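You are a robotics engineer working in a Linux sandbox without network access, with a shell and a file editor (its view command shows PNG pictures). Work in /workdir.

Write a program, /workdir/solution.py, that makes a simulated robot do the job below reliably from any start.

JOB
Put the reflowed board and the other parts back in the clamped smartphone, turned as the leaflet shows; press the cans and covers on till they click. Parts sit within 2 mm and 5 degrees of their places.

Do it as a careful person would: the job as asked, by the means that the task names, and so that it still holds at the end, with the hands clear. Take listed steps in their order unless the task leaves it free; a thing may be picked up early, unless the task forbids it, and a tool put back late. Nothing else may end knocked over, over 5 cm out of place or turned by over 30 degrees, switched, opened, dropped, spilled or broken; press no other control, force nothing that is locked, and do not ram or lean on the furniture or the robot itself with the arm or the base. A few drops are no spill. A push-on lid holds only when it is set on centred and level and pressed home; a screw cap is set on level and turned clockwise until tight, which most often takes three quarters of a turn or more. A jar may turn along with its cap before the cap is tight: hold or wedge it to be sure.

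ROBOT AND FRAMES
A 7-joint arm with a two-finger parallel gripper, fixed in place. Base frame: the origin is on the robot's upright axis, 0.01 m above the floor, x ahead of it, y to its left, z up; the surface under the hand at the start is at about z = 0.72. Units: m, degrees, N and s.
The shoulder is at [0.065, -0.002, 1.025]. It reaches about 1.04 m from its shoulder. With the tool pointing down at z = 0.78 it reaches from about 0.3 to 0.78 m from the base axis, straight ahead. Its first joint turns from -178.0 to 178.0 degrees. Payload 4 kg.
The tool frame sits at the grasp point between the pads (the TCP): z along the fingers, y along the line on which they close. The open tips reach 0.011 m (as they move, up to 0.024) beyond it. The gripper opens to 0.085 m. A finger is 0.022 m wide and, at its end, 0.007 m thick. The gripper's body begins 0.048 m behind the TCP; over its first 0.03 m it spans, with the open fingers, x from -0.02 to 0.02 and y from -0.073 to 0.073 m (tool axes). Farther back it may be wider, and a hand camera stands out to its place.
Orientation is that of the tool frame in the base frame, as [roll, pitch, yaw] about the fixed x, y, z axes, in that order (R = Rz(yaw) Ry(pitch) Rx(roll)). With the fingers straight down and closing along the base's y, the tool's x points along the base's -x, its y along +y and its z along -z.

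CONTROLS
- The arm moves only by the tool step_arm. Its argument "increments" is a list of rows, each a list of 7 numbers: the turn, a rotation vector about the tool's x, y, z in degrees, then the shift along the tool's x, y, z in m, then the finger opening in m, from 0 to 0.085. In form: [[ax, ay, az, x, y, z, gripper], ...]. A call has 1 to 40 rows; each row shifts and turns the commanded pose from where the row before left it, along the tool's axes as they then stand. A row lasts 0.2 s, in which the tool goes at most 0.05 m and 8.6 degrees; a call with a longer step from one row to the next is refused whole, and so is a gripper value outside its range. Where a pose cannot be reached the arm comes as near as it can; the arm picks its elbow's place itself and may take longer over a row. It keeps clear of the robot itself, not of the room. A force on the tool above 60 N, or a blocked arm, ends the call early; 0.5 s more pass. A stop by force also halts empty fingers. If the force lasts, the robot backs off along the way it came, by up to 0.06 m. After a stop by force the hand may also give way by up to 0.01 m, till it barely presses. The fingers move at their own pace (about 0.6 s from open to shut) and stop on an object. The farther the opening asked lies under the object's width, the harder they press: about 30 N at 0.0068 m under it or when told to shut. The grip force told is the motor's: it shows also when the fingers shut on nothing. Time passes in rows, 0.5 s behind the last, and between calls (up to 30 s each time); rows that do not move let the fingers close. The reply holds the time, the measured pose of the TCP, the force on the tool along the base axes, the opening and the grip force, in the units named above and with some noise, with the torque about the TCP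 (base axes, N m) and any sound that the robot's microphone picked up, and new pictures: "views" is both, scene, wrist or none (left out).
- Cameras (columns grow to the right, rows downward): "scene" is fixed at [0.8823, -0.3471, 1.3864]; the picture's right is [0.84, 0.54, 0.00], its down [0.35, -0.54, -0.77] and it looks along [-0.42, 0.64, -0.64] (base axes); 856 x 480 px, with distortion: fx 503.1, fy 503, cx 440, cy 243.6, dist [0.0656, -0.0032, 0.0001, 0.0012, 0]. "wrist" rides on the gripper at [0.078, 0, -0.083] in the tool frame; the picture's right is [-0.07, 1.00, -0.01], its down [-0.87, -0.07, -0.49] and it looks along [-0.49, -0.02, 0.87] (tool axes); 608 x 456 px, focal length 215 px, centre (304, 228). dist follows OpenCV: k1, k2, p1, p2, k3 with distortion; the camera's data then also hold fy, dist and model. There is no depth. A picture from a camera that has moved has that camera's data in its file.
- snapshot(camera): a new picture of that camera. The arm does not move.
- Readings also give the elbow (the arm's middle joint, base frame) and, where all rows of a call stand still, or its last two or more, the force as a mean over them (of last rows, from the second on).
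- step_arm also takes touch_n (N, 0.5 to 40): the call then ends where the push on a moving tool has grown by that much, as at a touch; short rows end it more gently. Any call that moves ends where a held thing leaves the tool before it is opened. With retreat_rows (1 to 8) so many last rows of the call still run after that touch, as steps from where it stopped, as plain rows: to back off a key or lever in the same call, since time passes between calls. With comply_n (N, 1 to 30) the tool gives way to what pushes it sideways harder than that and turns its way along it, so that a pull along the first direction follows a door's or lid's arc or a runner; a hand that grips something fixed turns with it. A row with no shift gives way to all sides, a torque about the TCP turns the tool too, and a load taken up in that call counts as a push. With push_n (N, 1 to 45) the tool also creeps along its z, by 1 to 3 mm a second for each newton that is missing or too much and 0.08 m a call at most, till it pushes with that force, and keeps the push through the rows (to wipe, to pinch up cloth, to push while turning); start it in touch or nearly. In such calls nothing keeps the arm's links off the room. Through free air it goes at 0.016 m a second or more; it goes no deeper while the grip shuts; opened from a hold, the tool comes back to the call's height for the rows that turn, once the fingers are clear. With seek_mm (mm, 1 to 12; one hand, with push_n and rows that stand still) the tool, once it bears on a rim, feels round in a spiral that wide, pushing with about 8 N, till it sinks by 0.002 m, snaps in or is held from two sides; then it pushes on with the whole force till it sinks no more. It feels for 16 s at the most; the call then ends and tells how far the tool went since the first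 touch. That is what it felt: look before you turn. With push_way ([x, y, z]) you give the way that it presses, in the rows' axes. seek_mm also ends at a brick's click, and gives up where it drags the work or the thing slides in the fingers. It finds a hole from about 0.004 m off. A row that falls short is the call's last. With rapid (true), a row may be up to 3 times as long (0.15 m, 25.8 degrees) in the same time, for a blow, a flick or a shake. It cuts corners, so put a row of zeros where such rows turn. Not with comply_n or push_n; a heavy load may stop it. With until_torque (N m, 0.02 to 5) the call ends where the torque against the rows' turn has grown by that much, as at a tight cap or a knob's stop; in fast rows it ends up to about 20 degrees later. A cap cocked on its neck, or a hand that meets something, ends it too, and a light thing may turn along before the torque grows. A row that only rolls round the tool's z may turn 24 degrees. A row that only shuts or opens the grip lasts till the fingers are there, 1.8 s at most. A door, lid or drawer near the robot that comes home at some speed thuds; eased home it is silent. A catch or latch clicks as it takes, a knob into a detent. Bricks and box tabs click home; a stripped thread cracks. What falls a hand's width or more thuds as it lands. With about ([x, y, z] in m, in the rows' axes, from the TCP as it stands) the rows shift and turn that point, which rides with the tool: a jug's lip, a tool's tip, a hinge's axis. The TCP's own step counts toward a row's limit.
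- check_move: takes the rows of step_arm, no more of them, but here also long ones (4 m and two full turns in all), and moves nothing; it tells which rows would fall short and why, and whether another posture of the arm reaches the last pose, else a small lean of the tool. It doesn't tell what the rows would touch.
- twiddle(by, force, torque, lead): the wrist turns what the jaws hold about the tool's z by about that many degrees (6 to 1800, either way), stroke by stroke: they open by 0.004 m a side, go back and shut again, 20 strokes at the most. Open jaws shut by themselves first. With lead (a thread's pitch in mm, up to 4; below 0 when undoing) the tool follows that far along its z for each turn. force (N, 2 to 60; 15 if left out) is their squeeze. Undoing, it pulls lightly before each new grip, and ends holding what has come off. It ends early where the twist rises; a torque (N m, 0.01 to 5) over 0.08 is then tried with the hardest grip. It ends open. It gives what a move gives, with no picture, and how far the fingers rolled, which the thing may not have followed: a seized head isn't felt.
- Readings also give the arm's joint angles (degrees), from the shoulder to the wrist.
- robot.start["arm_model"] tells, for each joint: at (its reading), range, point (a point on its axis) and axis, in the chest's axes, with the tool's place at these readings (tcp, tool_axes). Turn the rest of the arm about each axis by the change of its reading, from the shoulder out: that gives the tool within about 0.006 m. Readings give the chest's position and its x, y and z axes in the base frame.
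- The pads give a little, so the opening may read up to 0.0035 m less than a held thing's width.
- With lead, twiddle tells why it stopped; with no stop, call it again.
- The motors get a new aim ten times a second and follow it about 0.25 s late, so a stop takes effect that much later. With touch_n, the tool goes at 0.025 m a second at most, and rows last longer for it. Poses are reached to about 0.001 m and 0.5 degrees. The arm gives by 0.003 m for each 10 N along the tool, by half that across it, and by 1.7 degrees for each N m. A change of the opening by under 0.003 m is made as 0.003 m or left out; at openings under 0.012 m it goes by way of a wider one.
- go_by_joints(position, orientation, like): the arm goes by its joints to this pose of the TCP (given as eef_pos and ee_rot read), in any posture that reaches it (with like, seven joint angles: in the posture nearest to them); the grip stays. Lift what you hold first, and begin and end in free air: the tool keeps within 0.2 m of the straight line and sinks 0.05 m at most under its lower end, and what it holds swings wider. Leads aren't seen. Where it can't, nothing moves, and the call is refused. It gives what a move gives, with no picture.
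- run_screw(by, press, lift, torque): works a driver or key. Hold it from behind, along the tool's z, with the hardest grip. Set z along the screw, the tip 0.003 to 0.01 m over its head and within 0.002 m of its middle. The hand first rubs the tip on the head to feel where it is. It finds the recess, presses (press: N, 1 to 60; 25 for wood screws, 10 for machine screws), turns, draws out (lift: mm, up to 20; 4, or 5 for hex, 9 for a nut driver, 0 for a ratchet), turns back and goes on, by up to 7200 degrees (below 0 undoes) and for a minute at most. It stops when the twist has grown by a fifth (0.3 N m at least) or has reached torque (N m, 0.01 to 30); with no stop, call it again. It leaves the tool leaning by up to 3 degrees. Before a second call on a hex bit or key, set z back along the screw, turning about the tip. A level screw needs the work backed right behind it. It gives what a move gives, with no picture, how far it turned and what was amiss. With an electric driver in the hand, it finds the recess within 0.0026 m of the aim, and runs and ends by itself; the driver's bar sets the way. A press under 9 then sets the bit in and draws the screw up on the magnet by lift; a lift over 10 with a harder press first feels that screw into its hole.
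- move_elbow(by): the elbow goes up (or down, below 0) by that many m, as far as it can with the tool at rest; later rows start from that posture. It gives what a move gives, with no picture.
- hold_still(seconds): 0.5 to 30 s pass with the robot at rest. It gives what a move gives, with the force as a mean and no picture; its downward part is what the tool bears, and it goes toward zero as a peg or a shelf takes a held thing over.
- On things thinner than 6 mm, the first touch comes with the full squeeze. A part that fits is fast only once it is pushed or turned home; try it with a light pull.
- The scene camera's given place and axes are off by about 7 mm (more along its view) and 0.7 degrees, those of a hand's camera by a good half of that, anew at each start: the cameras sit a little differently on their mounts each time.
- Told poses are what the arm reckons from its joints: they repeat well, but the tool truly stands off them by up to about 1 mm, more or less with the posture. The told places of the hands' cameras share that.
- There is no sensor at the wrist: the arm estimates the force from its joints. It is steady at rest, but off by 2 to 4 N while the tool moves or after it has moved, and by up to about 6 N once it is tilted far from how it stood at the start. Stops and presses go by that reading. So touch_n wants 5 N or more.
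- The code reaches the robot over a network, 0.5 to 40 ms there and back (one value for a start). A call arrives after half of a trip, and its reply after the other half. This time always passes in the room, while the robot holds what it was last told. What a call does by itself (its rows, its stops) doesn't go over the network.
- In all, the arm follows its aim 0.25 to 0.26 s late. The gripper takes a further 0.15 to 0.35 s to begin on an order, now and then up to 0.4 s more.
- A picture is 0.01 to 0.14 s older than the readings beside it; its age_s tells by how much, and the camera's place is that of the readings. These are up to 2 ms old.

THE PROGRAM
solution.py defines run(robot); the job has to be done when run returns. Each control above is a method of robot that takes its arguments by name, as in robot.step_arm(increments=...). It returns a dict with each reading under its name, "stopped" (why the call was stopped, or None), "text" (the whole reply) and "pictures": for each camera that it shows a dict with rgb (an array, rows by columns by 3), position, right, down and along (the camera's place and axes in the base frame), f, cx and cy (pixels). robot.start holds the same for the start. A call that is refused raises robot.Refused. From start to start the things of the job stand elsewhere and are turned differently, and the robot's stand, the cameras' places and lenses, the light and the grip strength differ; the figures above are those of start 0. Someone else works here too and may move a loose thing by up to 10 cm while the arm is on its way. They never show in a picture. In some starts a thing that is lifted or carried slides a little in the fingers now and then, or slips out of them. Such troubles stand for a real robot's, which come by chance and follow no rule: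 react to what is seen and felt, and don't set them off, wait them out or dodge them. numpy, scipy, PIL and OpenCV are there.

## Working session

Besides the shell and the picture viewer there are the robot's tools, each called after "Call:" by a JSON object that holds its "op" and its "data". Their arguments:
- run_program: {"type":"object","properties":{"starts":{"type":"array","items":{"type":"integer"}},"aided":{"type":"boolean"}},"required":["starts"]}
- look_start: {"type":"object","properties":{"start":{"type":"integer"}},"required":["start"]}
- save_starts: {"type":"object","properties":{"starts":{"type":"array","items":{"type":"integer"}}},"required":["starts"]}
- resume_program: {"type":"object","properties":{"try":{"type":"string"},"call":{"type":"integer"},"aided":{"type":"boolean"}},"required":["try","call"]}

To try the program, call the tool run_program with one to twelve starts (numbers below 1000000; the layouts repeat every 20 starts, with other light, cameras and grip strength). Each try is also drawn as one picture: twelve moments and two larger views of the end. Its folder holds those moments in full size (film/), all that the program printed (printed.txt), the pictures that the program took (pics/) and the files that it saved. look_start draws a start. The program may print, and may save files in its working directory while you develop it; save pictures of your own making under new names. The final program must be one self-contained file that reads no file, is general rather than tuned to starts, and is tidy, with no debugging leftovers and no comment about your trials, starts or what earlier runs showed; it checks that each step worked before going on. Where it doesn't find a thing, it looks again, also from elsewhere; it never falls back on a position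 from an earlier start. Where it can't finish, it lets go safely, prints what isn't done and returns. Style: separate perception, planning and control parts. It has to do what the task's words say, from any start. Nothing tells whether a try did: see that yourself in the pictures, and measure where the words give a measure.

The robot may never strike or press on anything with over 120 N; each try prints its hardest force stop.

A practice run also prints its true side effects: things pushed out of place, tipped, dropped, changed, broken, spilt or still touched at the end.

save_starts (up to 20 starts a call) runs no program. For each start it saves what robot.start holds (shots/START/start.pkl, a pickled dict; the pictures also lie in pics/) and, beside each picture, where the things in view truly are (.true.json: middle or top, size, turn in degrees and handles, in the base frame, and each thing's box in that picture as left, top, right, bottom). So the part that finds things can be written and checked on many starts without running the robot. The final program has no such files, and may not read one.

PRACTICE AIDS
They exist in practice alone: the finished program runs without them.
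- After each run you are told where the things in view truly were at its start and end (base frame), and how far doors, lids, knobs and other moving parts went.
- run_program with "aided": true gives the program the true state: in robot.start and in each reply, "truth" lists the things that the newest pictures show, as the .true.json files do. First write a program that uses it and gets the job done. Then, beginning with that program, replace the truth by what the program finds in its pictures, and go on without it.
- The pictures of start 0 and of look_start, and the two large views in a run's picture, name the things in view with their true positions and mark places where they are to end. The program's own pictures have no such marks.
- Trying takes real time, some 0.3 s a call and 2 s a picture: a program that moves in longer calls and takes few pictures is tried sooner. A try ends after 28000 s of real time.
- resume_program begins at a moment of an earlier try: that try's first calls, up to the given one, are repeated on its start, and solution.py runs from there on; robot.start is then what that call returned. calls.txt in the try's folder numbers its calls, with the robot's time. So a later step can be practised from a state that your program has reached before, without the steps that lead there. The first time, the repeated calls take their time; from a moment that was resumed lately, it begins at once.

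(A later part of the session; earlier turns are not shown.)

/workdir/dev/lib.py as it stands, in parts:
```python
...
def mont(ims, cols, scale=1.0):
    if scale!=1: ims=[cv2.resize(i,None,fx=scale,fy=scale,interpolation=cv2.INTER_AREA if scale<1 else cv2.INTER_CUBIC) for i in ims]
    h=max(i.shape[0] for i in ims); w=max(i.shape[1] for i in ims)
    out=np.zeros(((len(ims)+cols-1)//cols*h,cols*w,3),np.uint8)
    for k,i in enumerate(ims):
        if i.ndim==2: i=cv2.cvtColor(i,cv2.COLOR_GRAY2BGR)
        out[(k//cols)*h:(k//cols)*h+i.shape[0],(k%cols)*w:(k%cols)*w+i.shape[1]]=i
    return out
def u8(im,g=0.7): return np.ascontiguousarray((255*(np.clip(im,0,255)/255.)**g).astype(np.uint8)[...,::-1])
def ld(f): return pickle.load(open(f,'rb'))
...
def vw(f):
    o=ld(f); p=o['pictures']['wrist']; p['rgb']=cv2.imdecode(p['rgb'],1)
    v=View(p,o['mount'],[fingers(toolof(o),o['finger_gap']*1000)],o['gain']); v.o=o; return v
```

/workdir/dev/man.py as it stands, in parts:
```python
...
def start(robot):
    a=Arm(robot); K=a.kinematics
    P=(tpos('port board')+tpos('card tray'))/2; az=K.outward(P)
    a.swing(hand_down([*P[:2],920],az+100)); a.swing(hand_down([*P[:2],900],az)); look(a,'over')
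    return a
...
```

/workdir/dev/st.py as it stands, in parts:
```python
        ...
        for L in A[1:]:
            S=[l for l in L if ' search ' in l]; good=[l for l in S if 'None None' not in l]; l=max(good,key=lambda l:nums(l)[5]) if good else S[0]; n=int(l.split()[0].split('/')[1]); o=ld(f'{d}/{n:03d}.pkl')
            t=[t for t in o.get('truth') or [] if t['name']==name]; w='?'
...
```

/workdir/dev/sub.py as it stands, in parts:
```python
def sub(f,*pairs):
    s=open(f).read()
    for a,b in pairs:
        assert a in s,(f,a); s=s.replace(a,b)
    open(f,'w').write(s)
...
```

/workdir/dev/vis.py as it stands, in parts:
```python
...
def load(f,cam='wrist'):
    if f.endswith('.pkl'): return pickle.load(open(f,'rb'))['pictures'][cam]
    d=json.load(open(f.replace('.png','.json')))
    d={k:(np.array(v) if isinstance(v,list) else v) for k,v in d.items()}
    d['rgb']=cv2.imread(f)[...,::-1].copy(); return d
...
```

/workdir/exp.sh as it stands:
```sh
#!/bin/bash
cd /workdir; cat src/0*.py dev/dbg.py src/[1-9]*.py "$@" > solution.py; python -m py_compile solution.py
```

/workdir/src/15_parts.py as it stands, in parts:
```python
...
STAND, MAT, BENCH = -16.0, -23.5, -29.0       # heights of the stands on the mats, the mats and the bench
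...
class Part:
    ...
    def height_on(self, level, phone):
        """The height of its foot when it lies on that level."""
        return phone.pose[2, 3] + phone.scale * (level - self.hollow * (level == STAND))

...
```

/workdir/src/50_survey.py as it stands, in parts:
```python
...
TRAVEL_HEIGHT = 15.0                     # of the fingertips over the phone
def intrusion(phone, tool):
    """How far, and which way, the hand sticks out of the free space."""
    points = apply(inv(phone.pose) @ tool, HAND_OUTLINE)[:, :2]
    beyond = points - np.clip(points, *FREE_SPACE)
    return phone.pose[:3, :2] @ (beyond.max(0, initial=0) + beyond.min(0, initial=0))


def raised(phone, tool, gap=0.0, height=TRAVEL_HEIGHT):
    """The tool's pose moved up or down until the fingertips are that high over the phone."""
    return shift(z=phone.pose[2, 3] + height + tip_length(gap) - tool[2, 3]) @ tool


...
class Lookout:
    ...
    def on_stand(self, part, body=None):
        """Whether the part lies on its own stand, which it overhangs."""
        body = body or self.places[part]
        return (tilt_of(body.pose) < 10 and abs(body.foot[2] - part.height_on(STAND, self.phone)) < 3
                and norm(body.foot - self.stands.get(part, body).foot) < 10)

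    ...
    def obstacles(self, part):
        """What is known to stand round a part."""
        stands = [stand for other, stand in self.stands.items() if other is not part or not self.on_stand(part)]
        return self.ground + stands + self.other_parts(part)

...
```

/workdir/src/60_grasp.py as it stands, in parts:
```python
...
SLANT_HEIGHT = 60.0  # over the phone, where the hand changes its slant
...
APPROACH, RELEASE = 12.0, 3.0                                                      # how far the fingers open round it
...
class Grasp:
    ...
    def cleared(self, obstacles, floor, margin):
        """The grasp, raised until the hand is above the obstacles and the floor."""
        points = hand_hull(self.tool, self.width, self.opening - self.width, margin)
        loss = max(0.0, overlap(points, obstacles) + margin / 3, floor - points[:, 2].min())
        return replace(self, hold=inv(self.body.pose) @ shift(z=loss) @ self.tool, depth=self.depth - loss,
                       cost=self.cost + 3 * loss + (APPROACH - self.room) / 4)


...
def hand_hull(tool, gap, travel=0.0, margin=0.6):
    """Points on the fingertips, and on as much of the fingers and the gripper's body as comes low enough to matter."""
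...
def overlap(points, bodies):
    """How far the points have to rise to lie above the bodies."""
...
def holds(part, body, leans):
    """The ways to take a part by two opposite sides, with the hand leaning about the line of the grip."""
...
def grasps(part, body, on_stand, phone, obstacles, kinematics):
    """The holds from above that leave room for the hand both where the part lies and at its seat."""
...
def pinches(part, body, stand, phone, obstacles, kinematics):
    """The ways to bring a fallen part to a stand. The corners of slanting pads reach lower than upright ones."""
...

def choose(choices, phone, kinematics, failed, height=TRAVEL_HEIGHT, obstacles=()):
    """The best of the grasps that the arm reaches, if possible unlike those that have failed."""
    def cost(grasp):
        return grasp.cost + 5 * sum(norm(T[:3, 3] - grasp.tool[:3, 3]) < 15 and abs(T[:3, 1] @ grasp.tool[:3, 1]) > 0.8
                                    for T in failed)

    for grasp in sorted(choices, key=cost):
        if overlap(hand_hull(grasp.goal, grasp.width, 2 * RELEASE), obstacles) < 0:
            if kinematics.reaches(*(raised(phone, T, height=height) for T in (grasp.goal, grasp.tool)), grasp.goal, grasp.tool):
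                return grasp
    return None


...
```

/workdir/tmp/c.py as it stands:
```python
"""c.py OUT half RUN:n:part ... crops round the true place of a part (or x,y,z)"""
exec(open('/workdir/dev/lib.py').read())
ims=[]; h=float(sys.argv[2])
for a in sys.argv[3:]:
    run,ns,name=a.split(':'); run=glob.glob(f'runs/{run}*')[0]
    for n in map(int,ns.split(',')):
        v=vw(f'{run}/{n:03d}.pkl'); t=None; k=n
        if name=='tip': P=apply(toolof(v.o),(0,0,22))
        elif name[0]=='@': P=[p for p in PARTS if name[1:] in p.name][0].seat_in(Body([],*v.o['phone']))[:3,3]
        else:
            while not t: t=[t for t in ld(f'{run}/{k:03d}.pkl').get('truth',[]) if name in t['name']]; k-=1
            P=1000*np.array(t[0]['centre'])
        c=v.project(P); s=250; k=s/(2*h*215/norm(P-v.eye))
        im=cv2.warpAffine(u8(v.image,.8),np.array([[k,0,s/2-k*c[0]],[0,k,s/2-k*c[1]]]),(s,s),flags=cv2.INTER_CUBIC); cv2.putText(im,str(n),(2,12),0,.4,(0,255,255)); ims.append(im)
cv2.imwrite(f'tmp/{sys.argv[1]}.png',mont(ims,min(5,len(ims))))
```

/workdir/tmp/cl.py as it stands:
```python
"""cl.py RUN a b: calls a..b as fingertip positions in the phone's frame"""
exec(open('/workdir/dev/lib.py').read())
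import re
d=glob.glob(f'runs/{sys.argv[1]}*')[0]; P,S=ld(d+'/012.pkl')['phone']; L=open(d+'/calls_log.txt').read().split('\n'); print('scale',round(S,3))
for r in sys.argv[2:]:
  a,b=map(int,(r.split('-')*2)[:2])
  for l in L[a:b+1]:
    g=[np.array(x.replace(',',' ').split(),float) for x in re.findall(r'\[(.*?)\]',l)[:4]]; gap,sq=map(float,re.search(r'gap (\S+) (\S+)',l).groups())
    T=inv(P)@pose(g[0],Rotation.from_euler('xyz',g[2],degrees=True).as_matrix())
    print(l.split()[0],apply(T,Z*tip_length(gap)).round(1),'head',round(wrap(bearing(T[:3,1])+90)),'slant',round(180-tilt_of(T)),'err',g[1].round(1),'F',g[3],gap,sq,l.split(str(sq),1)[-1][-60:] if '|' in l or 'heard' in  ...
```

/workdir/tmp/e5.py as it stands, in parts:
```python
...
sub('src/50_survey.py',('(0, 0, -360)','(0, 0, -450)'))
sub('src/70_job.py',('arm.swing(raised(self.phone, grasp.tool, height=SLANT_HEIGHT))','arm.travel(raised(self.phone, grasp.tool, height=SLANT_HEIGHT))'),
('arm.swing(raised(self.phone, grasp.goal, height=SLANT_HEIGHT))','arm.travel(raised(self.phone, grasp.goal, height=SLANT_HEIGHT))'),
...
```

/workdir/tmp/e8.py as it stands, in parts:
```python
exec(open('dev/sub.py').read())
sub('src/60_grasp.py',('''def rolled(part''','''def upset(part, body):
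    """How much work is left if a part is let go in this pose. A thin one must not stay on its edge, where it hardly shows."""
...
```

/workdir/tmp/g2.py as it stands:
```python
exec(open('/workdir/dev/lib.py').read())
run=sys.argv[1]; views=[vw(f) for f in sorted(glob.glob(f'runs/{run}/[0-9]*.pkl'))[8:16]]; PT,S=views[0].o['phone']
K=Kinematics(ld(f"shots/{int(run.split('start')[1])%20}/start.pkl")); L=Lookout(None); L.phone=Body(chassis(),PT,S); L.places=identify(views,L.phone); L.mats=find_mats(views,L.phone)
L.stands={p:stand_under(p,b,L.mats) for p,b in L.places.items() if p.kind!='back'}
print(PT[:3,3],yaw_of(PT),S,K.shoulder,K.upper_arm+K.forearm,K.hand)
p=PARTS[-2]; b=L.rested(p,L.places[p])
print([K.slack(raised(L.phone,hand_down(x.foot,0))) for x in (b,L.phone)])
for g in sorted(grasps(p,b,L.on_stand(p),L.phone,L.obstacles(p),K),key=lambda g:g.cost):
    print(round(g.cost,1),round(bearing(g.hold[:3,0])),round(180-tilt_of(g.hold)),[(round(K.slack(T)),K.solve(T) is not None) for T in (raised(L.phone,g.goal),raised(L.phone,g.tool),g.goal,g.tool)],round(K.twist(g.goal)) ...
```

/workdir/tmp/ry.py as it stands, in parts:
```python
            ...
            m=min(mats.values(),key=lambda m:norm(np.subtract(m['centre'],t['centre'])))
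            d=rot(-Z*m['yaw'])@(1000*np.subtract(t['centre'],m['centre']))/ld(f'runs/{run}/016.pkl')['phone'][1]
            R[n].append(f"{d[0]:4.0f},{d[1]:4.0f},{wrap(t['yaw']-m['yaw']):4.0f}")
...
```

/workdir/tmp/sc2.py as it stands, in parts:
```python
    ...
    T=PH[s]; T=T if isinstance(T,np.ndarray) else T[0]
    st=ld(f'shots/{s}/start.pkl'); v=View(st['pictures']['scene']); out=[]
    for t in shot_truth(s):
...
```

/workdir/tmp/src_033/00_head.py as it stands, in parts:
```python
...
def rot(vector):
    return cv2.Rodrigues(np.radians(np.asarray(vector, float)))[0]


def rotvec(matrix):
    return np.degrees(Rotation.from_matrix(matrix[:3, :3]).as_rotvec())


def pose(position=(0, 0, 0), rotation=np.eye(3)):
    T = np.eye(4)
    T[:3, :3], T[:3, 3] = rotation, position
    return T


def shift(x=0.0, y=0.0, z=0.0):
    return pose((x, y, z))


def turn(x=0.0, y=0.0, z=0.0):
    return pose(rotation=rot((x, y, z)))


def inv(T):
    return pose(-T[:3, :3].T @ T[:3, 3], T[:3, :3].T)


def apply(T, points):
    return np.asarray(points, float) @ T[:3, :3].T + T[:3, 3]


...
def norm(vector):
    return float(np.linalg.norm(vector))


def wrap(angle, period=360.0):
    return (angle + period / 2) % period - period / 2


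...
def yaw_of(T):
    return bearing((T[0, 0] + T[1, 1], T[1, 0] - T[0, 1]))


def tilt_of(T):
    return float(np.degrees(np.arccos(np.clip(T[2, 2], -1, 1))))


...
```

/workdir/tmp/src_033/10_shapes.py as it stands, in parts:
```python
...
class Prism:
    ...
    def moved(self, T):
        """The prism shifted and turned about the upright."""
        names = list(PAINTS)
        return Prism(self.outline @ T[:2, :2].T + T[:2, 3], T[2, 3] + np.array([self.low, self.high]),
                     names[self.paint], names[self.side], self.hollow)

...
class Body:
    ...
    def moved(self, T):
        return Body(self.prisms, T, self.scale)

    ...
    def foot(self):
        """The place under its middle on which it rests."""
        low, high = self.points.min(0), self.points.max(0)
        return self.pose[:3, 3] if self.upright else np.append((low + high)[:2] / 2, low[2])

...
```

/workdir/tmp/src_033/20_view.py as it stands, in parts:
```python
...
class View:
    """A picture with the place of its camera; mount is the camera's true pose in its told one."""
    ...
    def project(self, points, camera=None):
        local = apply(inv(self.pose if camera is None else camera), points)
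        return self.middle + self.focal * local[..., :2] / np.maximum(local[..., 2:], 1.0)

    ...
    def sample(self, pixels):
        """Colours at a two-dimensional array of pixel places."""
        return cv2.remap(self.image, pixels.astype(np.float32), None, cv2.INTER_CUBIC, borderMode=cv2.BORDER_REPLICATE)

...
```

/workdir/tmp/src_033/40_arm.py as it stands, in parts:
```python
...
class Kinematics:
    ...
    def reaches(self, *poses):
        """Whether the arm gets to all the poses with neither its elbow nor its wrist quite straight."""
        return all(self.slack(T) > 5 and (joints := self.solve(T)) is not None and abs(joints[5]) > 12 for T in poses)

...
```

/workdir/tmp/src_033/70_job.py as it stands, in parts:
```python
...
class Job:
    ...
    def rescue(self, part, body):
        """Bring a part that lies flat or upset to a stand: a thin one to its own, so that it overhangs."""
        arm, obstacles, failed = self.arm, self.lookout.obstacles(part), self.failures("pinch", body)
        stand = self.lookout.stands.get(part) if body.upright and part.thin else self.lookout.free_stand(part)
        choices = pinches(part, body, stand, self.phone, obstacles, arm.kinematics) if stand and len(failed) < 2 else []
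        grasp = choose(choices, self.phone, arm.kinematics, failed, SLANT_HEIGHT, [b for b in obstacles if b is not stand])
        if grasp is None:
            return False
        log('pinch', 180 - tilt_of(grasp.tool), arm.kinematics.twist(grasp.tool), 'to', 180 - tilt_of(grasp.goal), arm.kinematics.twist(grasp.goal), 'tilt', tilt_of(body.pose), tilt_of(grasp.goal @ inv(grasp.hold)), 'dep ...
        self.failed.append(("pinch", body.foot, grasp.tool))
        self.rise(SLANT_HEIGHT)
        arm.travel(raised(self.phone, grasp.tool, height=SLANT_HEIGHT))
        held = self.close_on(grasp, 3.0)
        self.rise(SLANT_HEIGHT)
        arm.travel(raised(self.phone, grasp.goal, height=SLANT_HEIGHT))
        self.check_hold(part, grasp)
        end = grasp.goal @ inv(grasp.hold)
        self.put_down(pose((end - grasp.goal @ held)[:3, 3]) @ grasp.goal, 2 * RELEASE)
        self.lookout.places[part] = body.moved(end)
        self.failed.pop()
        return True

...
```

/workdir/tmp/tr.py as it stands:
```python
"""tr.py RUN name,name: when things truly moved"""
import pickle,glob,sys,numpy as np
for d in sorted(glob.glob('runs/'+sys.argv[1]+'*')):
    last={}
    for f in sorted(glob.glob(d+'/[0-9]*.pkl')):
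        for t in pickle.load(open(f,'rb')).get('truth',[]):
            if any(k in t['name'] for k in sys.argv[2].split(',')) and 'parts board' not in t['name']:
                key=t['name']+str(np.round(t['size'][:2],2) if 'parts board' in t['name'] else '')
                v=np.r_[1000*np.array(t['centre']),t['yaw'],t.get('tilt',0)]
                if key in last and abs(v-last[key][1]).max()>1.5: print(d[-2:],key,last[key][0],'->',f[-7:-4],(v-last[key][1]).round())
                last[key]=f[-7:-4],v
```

```bash
cd /workdir && export OMP_NUM_THREADS=1; cat >> tmp/g2.py <<'E'
print('on stand',L.on_stand(p),tilt_of(b.pose),b.foot[2]-p.height_on(STAND,L.phone),norm(b.foot-L.stands[p].foot))
O=L.obstacles(p)
for h in holds(p,b,[0]):
    pts=hand_hull(h.tool,h.width,h.opening-h.width,0.6)
    print(h.depth,intrusion(L.phone,h.tool),[(i,round(o,1)) for i,x in enumerate(O) if (o:=overlap(pts,[x]))>-2],h.cleared(O,-np.inf,.6).depth)
print([(q.name[:8],apply(inv(PT),x.foot).round(1)) for q,x in L.places.items()])
E
python tmp/g2.py 034_start77 2>&1 | tail -5 | cut -c1-1200
```

```text
[181.56137984744805, 139.47638159882888]
on stand True 0.0 0.30808977154390504 0.0
7.3339871961327185 [0. 0. 0.] [(20, 5.1)] 2.0381544333564783
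7.3339871961327185 [0. 0. 0.] [(20, 5.1)] 2.0381544333564783
[('back cov', array([ 247. , -146.2,  -26.2])), ('phone ba', array([160.9,  84.7, -16.4])), ('board co', array([166.9, -17.5, -17.8])), ('reflowed', array([-183.7,   92.7,  -15.9])), ('lower co', array([-206.7, -116.2,  -18.4])), ('large sh', array([-244.6,   67.7,  -17.2])), ('card tra', array([ 167.9, -101.5,  -16.1])), ('port boa', array([-118.7,  -85.9,  -17.3])), ('loudspea', array([-135.3,  -20.1,  -16.4])), ('small sh', array([-304.6,   46.3,  -17.4])), ('main cam', array([-150.3,   30.5,  -16.4])), ('wide cam', array([-251.4,    2.1,  -16.5])), ('audio ja', array([-181.4,  -34.6,  -16.4])), ('earpiece', array([-278. ,  -69.1,  -16.3])), ('coin mot', array([-296.5,  -15.8,  -16.6])), ('macro ca', array([-200.6,   20.6,  -16.4])), ('selfie c', array([-229.6,  -51.9,  -16.4]))]
```

```bash
cd /workdir && export OMP_NUM_THREADS=1; python tmp/c.py k102 55 "034_start77:132,134:card tray" 034_start77:71,73,74,75,76:port 2>&1 | tail -3; awk '/===== port board/{f=1} /===== audio/{f=0} f' runs/034_start77/log.txt | grep -v earlier | cut -c1-150 | sed -n 1,14p; python tmp/tr.py 034_start77 port | head
```

```text
441/70 ===== port board 34.533
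443/71 recognise port board [0.64 0.71 209 0.84 0.77 0.57] [0.3 0.6 0.1 1.1 0.7 0]
443/71 grasp [0 14.14 20.04] 90 lean 0 depth 5.031 cost 7.493
447/73 measure 0.555 371 [0.5 -0.1 -0.1 -3.4 0.2 0] level -16.232
457/73 gripped [-0.08 0.41 0.01 -0.2 -0.1 0.05] 0.051 20.5
461/74 held 0.793 92 [-0.06 -0.11 0.09] [-0.22 0.28 0.38]
461/74   phone 0.829 944 [0.06 0.19 0 0 0 0.12]
468/74 release [0.4 0.25 0.34] 20.5
469/74 opened 2.8 0.1 [0 0.8 0.8]
476/76   phone 0.899 1332 [0.09 0.14 0 -0 -0 -0.04]
476/76 inspect 0.276 134 0.466 [0.42 0.27 -0.28 0.36 -0.99 0.85] true [16.8 -65.2 -27.5 -80.1 180]
476/76 TROUBLE it is not to be seen on its seat
476/76 ===== port board 35.475
480/78 search [0.32 1 138 0.63 0.6 0.58] [0.2 -0.1 3.6 5.8 178 180]
77 port board 073 -> 074 [ 99. -53.  36. -31.   0.]
77 port board 074 -> 075 [-30. -60. -49. -79. 180.]
77 port board 080 -> 081 [  3. 289.  13.  15.   0.]
77 port board 082 -> 083 [  -4.   -1.    0.  276. -180.]
77 port board 084 -> 085 [ -67. -175.    0.  -15.    0.]
77 port board 088 -> 089 [  98.  -54.   36. -197.    0.]
77 port board 089 -> 090 [  1.   1. -22.   1.   0.]
```

View /workdir/tmp/k102.png

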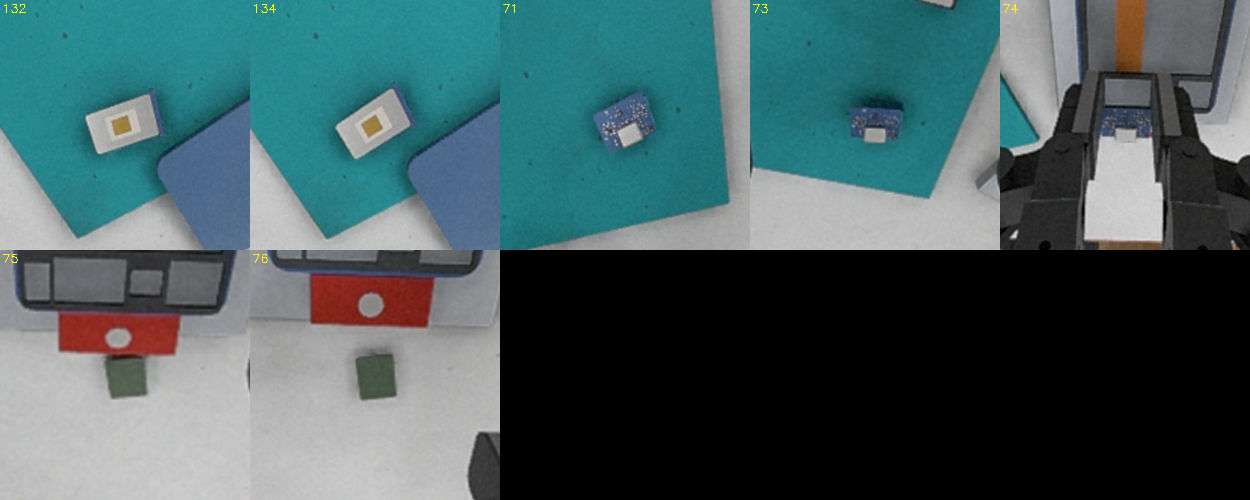

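```bash
cd /workdir && export OMP_NUM_THREADS=1; python tmp/cl.py 034_start77 461-474 2>&1 | cut -c1-160; sed -n 468,475p runs/034_start77/calls_log.txt | cut -c100-260
```

```text
scale 1.026
461 [-10.7 -45.1  15.3] head 90 slant 0 err [0.1 0.4 0.3] F [-1.   0.1  0.2] 21.6 20.2 
462 [-10.7 -45.1  15.2] head 90 slant 0 err [0.1 0.4 0.2] F [-0.8  0.   0.3] 21.6 20.0 
463 [-10.7 -45.1  12.8] head 90 slant 0 err [-0.1  0.5  0.2] F [-1.1  0.   1.2] 21.6 20.0 
464 [-10.8 -45.4  10.1] head 90 slant 0 err [-0.4  0.4 -0.1] F [-0.6  0.2  1. ] 21.6 20.4 
465 [ -9.9 -45.5   8. ] head 90 slant 0 err [ 0.2 -0.3  0.3] F [-0.3  0.5  0.1] 21.6 19.9 
466 [-10.  -45.4   5.4] head 90 slant 0 err [ 0.2 -0.2  0.1] F [-0.9  1.3  1.1] 21.6 20.6 
467 [ -9.8 -45.1   3.2] head 90 slant 0 err [ 0.5 -0.1  0.3] F [-2.2 -0.1  1.6] 21.6 20.3 
468 [ -9.8 -45.1   0.8] head 90 slant 0 err [ 0.5 -0.1  0.3] F [-0.4  0.4  0.5] 21.6 20.5 
469 [ -9.8 -45.1   1. ] head 90 slant 0 err [ 0.5 -0.1  0.3] F [0.  0.8 0.8] 24.4 0.1 
470 [ -9.5 -44.9   7. ] head 90 slant 0 err [0.4 0.  0. ] F [-0.5  1.   1.3] 24.4 0.0 
471 [ -9.7 -45.   15. ] head 90 slant 0 err [ 0.2  0.  -0.1] F [-0.8 -0.4  0.6] 24.4 0.0 
472 [ -9.7 -45.   27.8] head 90 slant 0 err [ 0.2  0.  -0.2] F [-0.7 -0.4  0.8] 85.3 0.0 
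473 [-10.2 -59.2  27.9] head 90 slant 0 err [ -9.7 -10.3  -0.1] F [-0.3  0.8  1.3] 85.3 0.1 
474 [-10.3 -58.9  27.9] head 90 slant 0 err [ 0.4  0.3 -0.1] F [-0.2  1.1  1.4] 85.3 0.0 
 20.3 
20.5 
.1 
 
 0.0 
 0.0 
.3 0.1 
0.0 
```

```bash
cd /workdir && export OMP_NUM_THREADS=1; grep -c "def suits" src/70_job.py; python - <<'E'
exec(open('dev/sub.py').read())
if 'def suits' not in open('src/70_job.py').read():
    sub('src/60_grasp.py',('''def choose(choices, phone, kinematics, failed, height=TRAVEL_HEIGHT, obstacles=()):
    """The best of the grasps that the arm reaches, if possible unlike those that have failed."""''','''def choose(choices, phone, kinematics, failed, height=TRAVEL_HEIGHT, suits=bool):
    """The best of the suitable grasps that the arm reaches, if possible unlike those that have failed."""'''),
    ('''        if overlap(hand_hull(grasp.goal, grasp.width, 2 * RELEASE), obstacles) < 0:
            if kinematics.reaches(*(raised(phone, T, height=height) for T in (grasp.goal, grasp.tool)), grasp.goal, grasp.tool):
                return grasp
''','''        ends = grasp.goal, grasp.tool
        if suits(grasp) and kinematics.reaches(*(raised(phone, T, height=height) for T in ends), *ends):
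            return grasp
'''))
    sub('src/70_job.py',('''        grasp = choose(choices, self.phone, arm.kinematics, failed, SLANT_HEIGHT, [b for b in obstacles if b is not stand])
''','''        others = [other for other in obstacles if other is not stand]

        def suits(grasp):
            """Whether the hand has room at the stand, and the part then lies better than it does now."""
            end = body.moved(grasp.goal @ inv(grasp.hold))
            return (norm(end.foot - body.foot) + norm(rotvec(end.pose @ inv(body.pose))) > 25
                    and overlap(hand_hull(grasp.goal, grasp.width, 2 * RELEASE), others) < 0
                    and (not body.upright or any(grasps(part, end, True, self.phone, others, arm.kinematics))))

        grasp = choose(choices, self.phone, arm.kinematics, failed, SLANT_HEIGHT, suits)
'''))
E
cat >> tmp/g2.py <<'E'
st=L.stands[p]; others=[o for o in O if o is not st]; t0=time.time()
def suits(g):
    end=b.moved(g.goal@inv(g.hold))
    return norm(end.foot-b.foot)+norm(rotvec(end.pose@inv(b.pose)))>25 and overlap(hand_hull(g.goal,g.width,6),others)<0 and any(grasps(p,end,True,L.phone,others,K))
g=choose(pinches(p,b,st,L.phone,O,K),L.phone,K,[],60,suits); end=b.moved(g.goal@inv(g.hold))
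print('rescue',180-tilt_of(g.tool),g.depth,g.width,wrap(yaw_of(end.pose)-yaw_of(b.pose)),wrap(yaw_of(end.pose)-yaw_of(st.pose)),[round(x.depth,1) for x in grasps(p,end,True,L.phone,others,K)],time.time()-t0)
E
python tmp/g2.py 034_start77 2>&1 | tail -1 | cut -c1-300
```

```text
0
rescue 39.99999999999531 2.528368246318637 17.95751994794044 -168.29212502422342 -180.0 [np.float64(7.3), np.float64(7.3)] 1.6011478900909424
```

```bash
cd /workdir && export OMP_NUM_THREADS=1; ls shots/17 shots/17/pics; python - <<'E' | cut -c1-700
import json,glob
for f in glob.glob('shots/17/pics/*scene.true.json'):
    for t in json.load(open(f)):
        if any(k in t['name'] for k in ('tray','back','leaflet')): print(t)
E
sed -n 1,30p dev/lib.py | cut -c1-220
```

```text
shots/17:
pics
start.pkl

shots/17/pics:
000_scene.json
000_scene.png
000_scene.true.json
000_wrist.json
000_wrist.png
000_wrist.true.json
import glob, pickle, sys, time, os
_src=[f for f in sorted(glob.glob('/workdir/src/*.py'))]
for _f in _src: exec(compile(open(_f).read(),_f,'exec'))
np.set_printoptions(suppress=True, precision=2, linewidth=200)
def mont(ims, cols, scale=1.0):
    if scale!=1: ims=[cv2.resize(i,None,fx=scale,fy=scale,interpolation=cv2.INTER_AREA if scale<1 else cv2.INTER_CUBIC) for i in ims]
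    h=max(i.shape[0] for i in ims); w=max(i.shape[1] for i in ims)
    out=np.zeros(((len(ims)+cols-1)//cols*h,cols*w,3),np.uint8)
    for k,i in enumerate(ims):
        if i.ndim==2: i=cv2.cvtColor(i,cv2.COLOR_GRAY2BGR)
        out[(k//cols)*h:(k//cols)*h+i.shape[0],(k%cols)*w:(k%cols)*w+i.shape[1]]=i
    return out
def u8(im,g=0.7): return np.ascontiguousarray((255*(np.clip(im,0,255)/255.)**g).astype(np.uint8)[...,::-1])
def ld(f): return pickle.load(open(f,'rb'))
def toolof(o): return pose(1000*np.array(o['eef_pos']),Rotation.from_euler('xyz',o['ee_rot'],degrees=True).as_matrix())
def truths(d):
    T={}
    for f in sorted(glob.glob(d+'/*.pkl')):
        for t in ld(f).get('truth',[]): T[t['name']]=t
    return T
M11=pose((-1.27,-3.54,-4.27),rot((0.01,0.04,-0.26)))
M1=pose((3.41,1.8,-0.62),rot((-0.02,0.08,-0.22)))
BYNAME={p.name:p for p in PARTS}
def overlay(v,body,others=(),size=300,pad=6,g=0.7):
    e=Edges(v,body,others,3); P=v.project(body.to_base(np.vstack([q.rim(2)[0] for q in body.prisms])))
    P=np.clip(P,0,v.image.shape[1::-1]); c=(P.min(0)+P.max(0))/2; k=size/(np.ptp(P,axis=0).max()+2*pad)
    im=cv2.warpAffine(u8(v.image,g),np.array([[k,0,size/2-k*c[0]],[0,k,size/2-k*c[1]]]),(size,size),flags=cv2.INTER_CUBIC)
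    if len(e.points):
        off,st=e.peaks(.8)
        for p,o,s in zip(e.pixels,off,st):Traceback (most recent call last):
  File "<stdin>", line 4, in <module>
  File "<stdin>", line 4, in <genexpr>
TypeError: string indices must be integers, not 'str'
```

```bash
cd /workdir && export OMP_NUM_THREADS=1; cat > tmp/lf.py <<'E'
exec(open('/workdir/dev/lib.py').read())
import json
j=json.load(open('shots/17/pics/000_scene.true.json'))
for t in [v for v in j.values() if isinstance(v,list)][0]:
    if isinstance(t,dict) and any(k in t['name'] for k in ('tray','back')): print(t['name'],t['centre'],t['yaw'])
ims=[]
for s in range(20):
    j=json.load(open(f'shots/{s}/pics/000_scene.true.json')); L=[t for v in j.values() if isinstance(v,list) for t in v if isinstance(t,dict) and 'leaflet' in t['name']]
    if not L: continue
    k=[k for k in L[0] if 'box' in k][0]; l,t,r,b=map(int,L[0][k]); im=cv2.imread(f'shots/{s}/pics/000_scene.png')[max(t,0):b,max(l,0):r]
    f=300/max(im.shape[:2]); im=cv2.resize(im,None,fx=f,fy=f,interpolation=cv2.INTER_CUBIC); cv2.putText(im,str(s),(2,12),0,.4,(0,0,255)); ims.append(im)
cv2.imwrite('tmp/k103.png',mont(ims,5)); print(len(ims))
E
python tmp/lf.py
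```

```text
card tray [0.575, 0.182, 0.748] -51.0
2
```

View /workdir/tmp/k103.png

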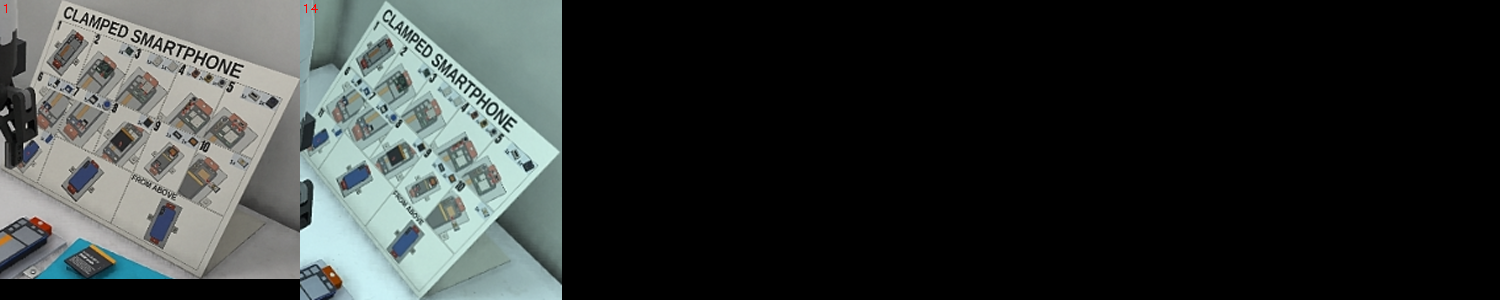

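```bash
cd /workdir && export OMP_NUM_THREADS=1; cat > tmp/lf2.py <<'E'
exec(open('/workdir/dev/lib.py').read())
seen={}
for d in sorted(glob.glob('runs/0[23]*_start*')):
    if os.path.exists(d+'/016.pkl'): seen[int(d.split('start')[1])%20]=d
ims=[]
for s,d in sorted(seen.items()):
    views=[vw(f'{d}/{n:03d}.pkl') for n in range(1,17)]; PT,S=views[-1].o['phone']
    L=[t for v in views for t in v.o.get('truth',[]) if 'leaflet' in t['name']]
    C=pose(1000*np.array(L[0]['centre']),rot(Z*L[0]['yaw'])) if L else PT@shift(0,250,85)
    u,w=np.meshgrid(np.arange(-225,225,1.2),np.arange(150,-150,-1.2)); P=apply(C@turn(x=54),np.dstack([u,w,0*u]))
    best=np.zeros(u.shape); out=np.zeros((*u.shape,3))
    sc=View(ld(f'shots/{s}/start.pkl')['pictures']['scene']); 
    def q(v):
        px=v.project(P); h,wd=v.image.shape[:2]; ok=(px[...,0]>0)&(px[...,0]<wd)&(px[...,1]>0)&(px[...,1]<h)&((P-v.eye)@v.pose[:3,2]>0)
        return ok[30:170].mean()*(1.3 if v is sc else 1)
    v=max([sc,*views],key=q); im=u8(v.sample(v.project(P)),.8); cv2.putText(im,str(s),(2,12),0,.4,(0,0,255)); ims.append(im)
cv2.imwrite('tmp/k104.png',mont(ims,4)); print(sorted(seen))
E
python tmp/lf2.py
```

```text
[0, 1, 2, 3, 4, 5, 6, 7, 8, 9, 10, 11, 12, 13, 14, 15, 16, 17, 18, 19]
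```

View /workdir/tmp/k104.png

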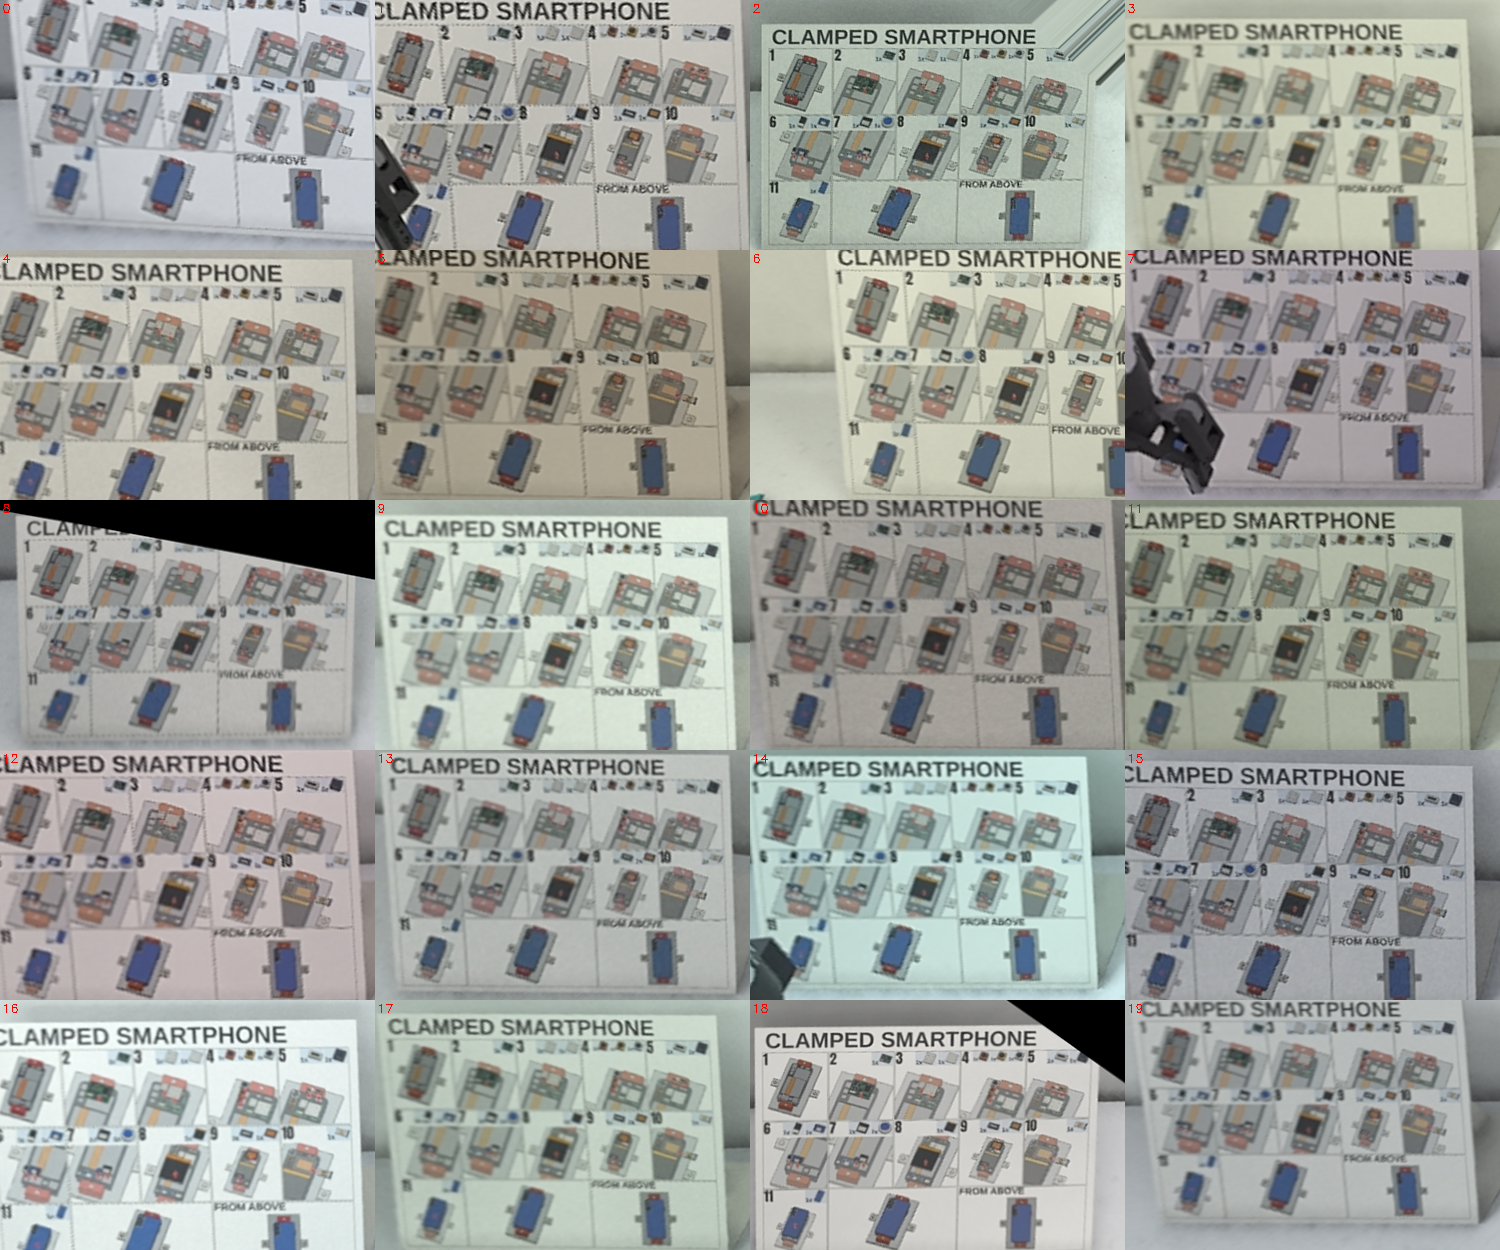

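```bash
cd /workdir && ./exp.sh && grep -c "def suits" solution.py
```

```text
1
```

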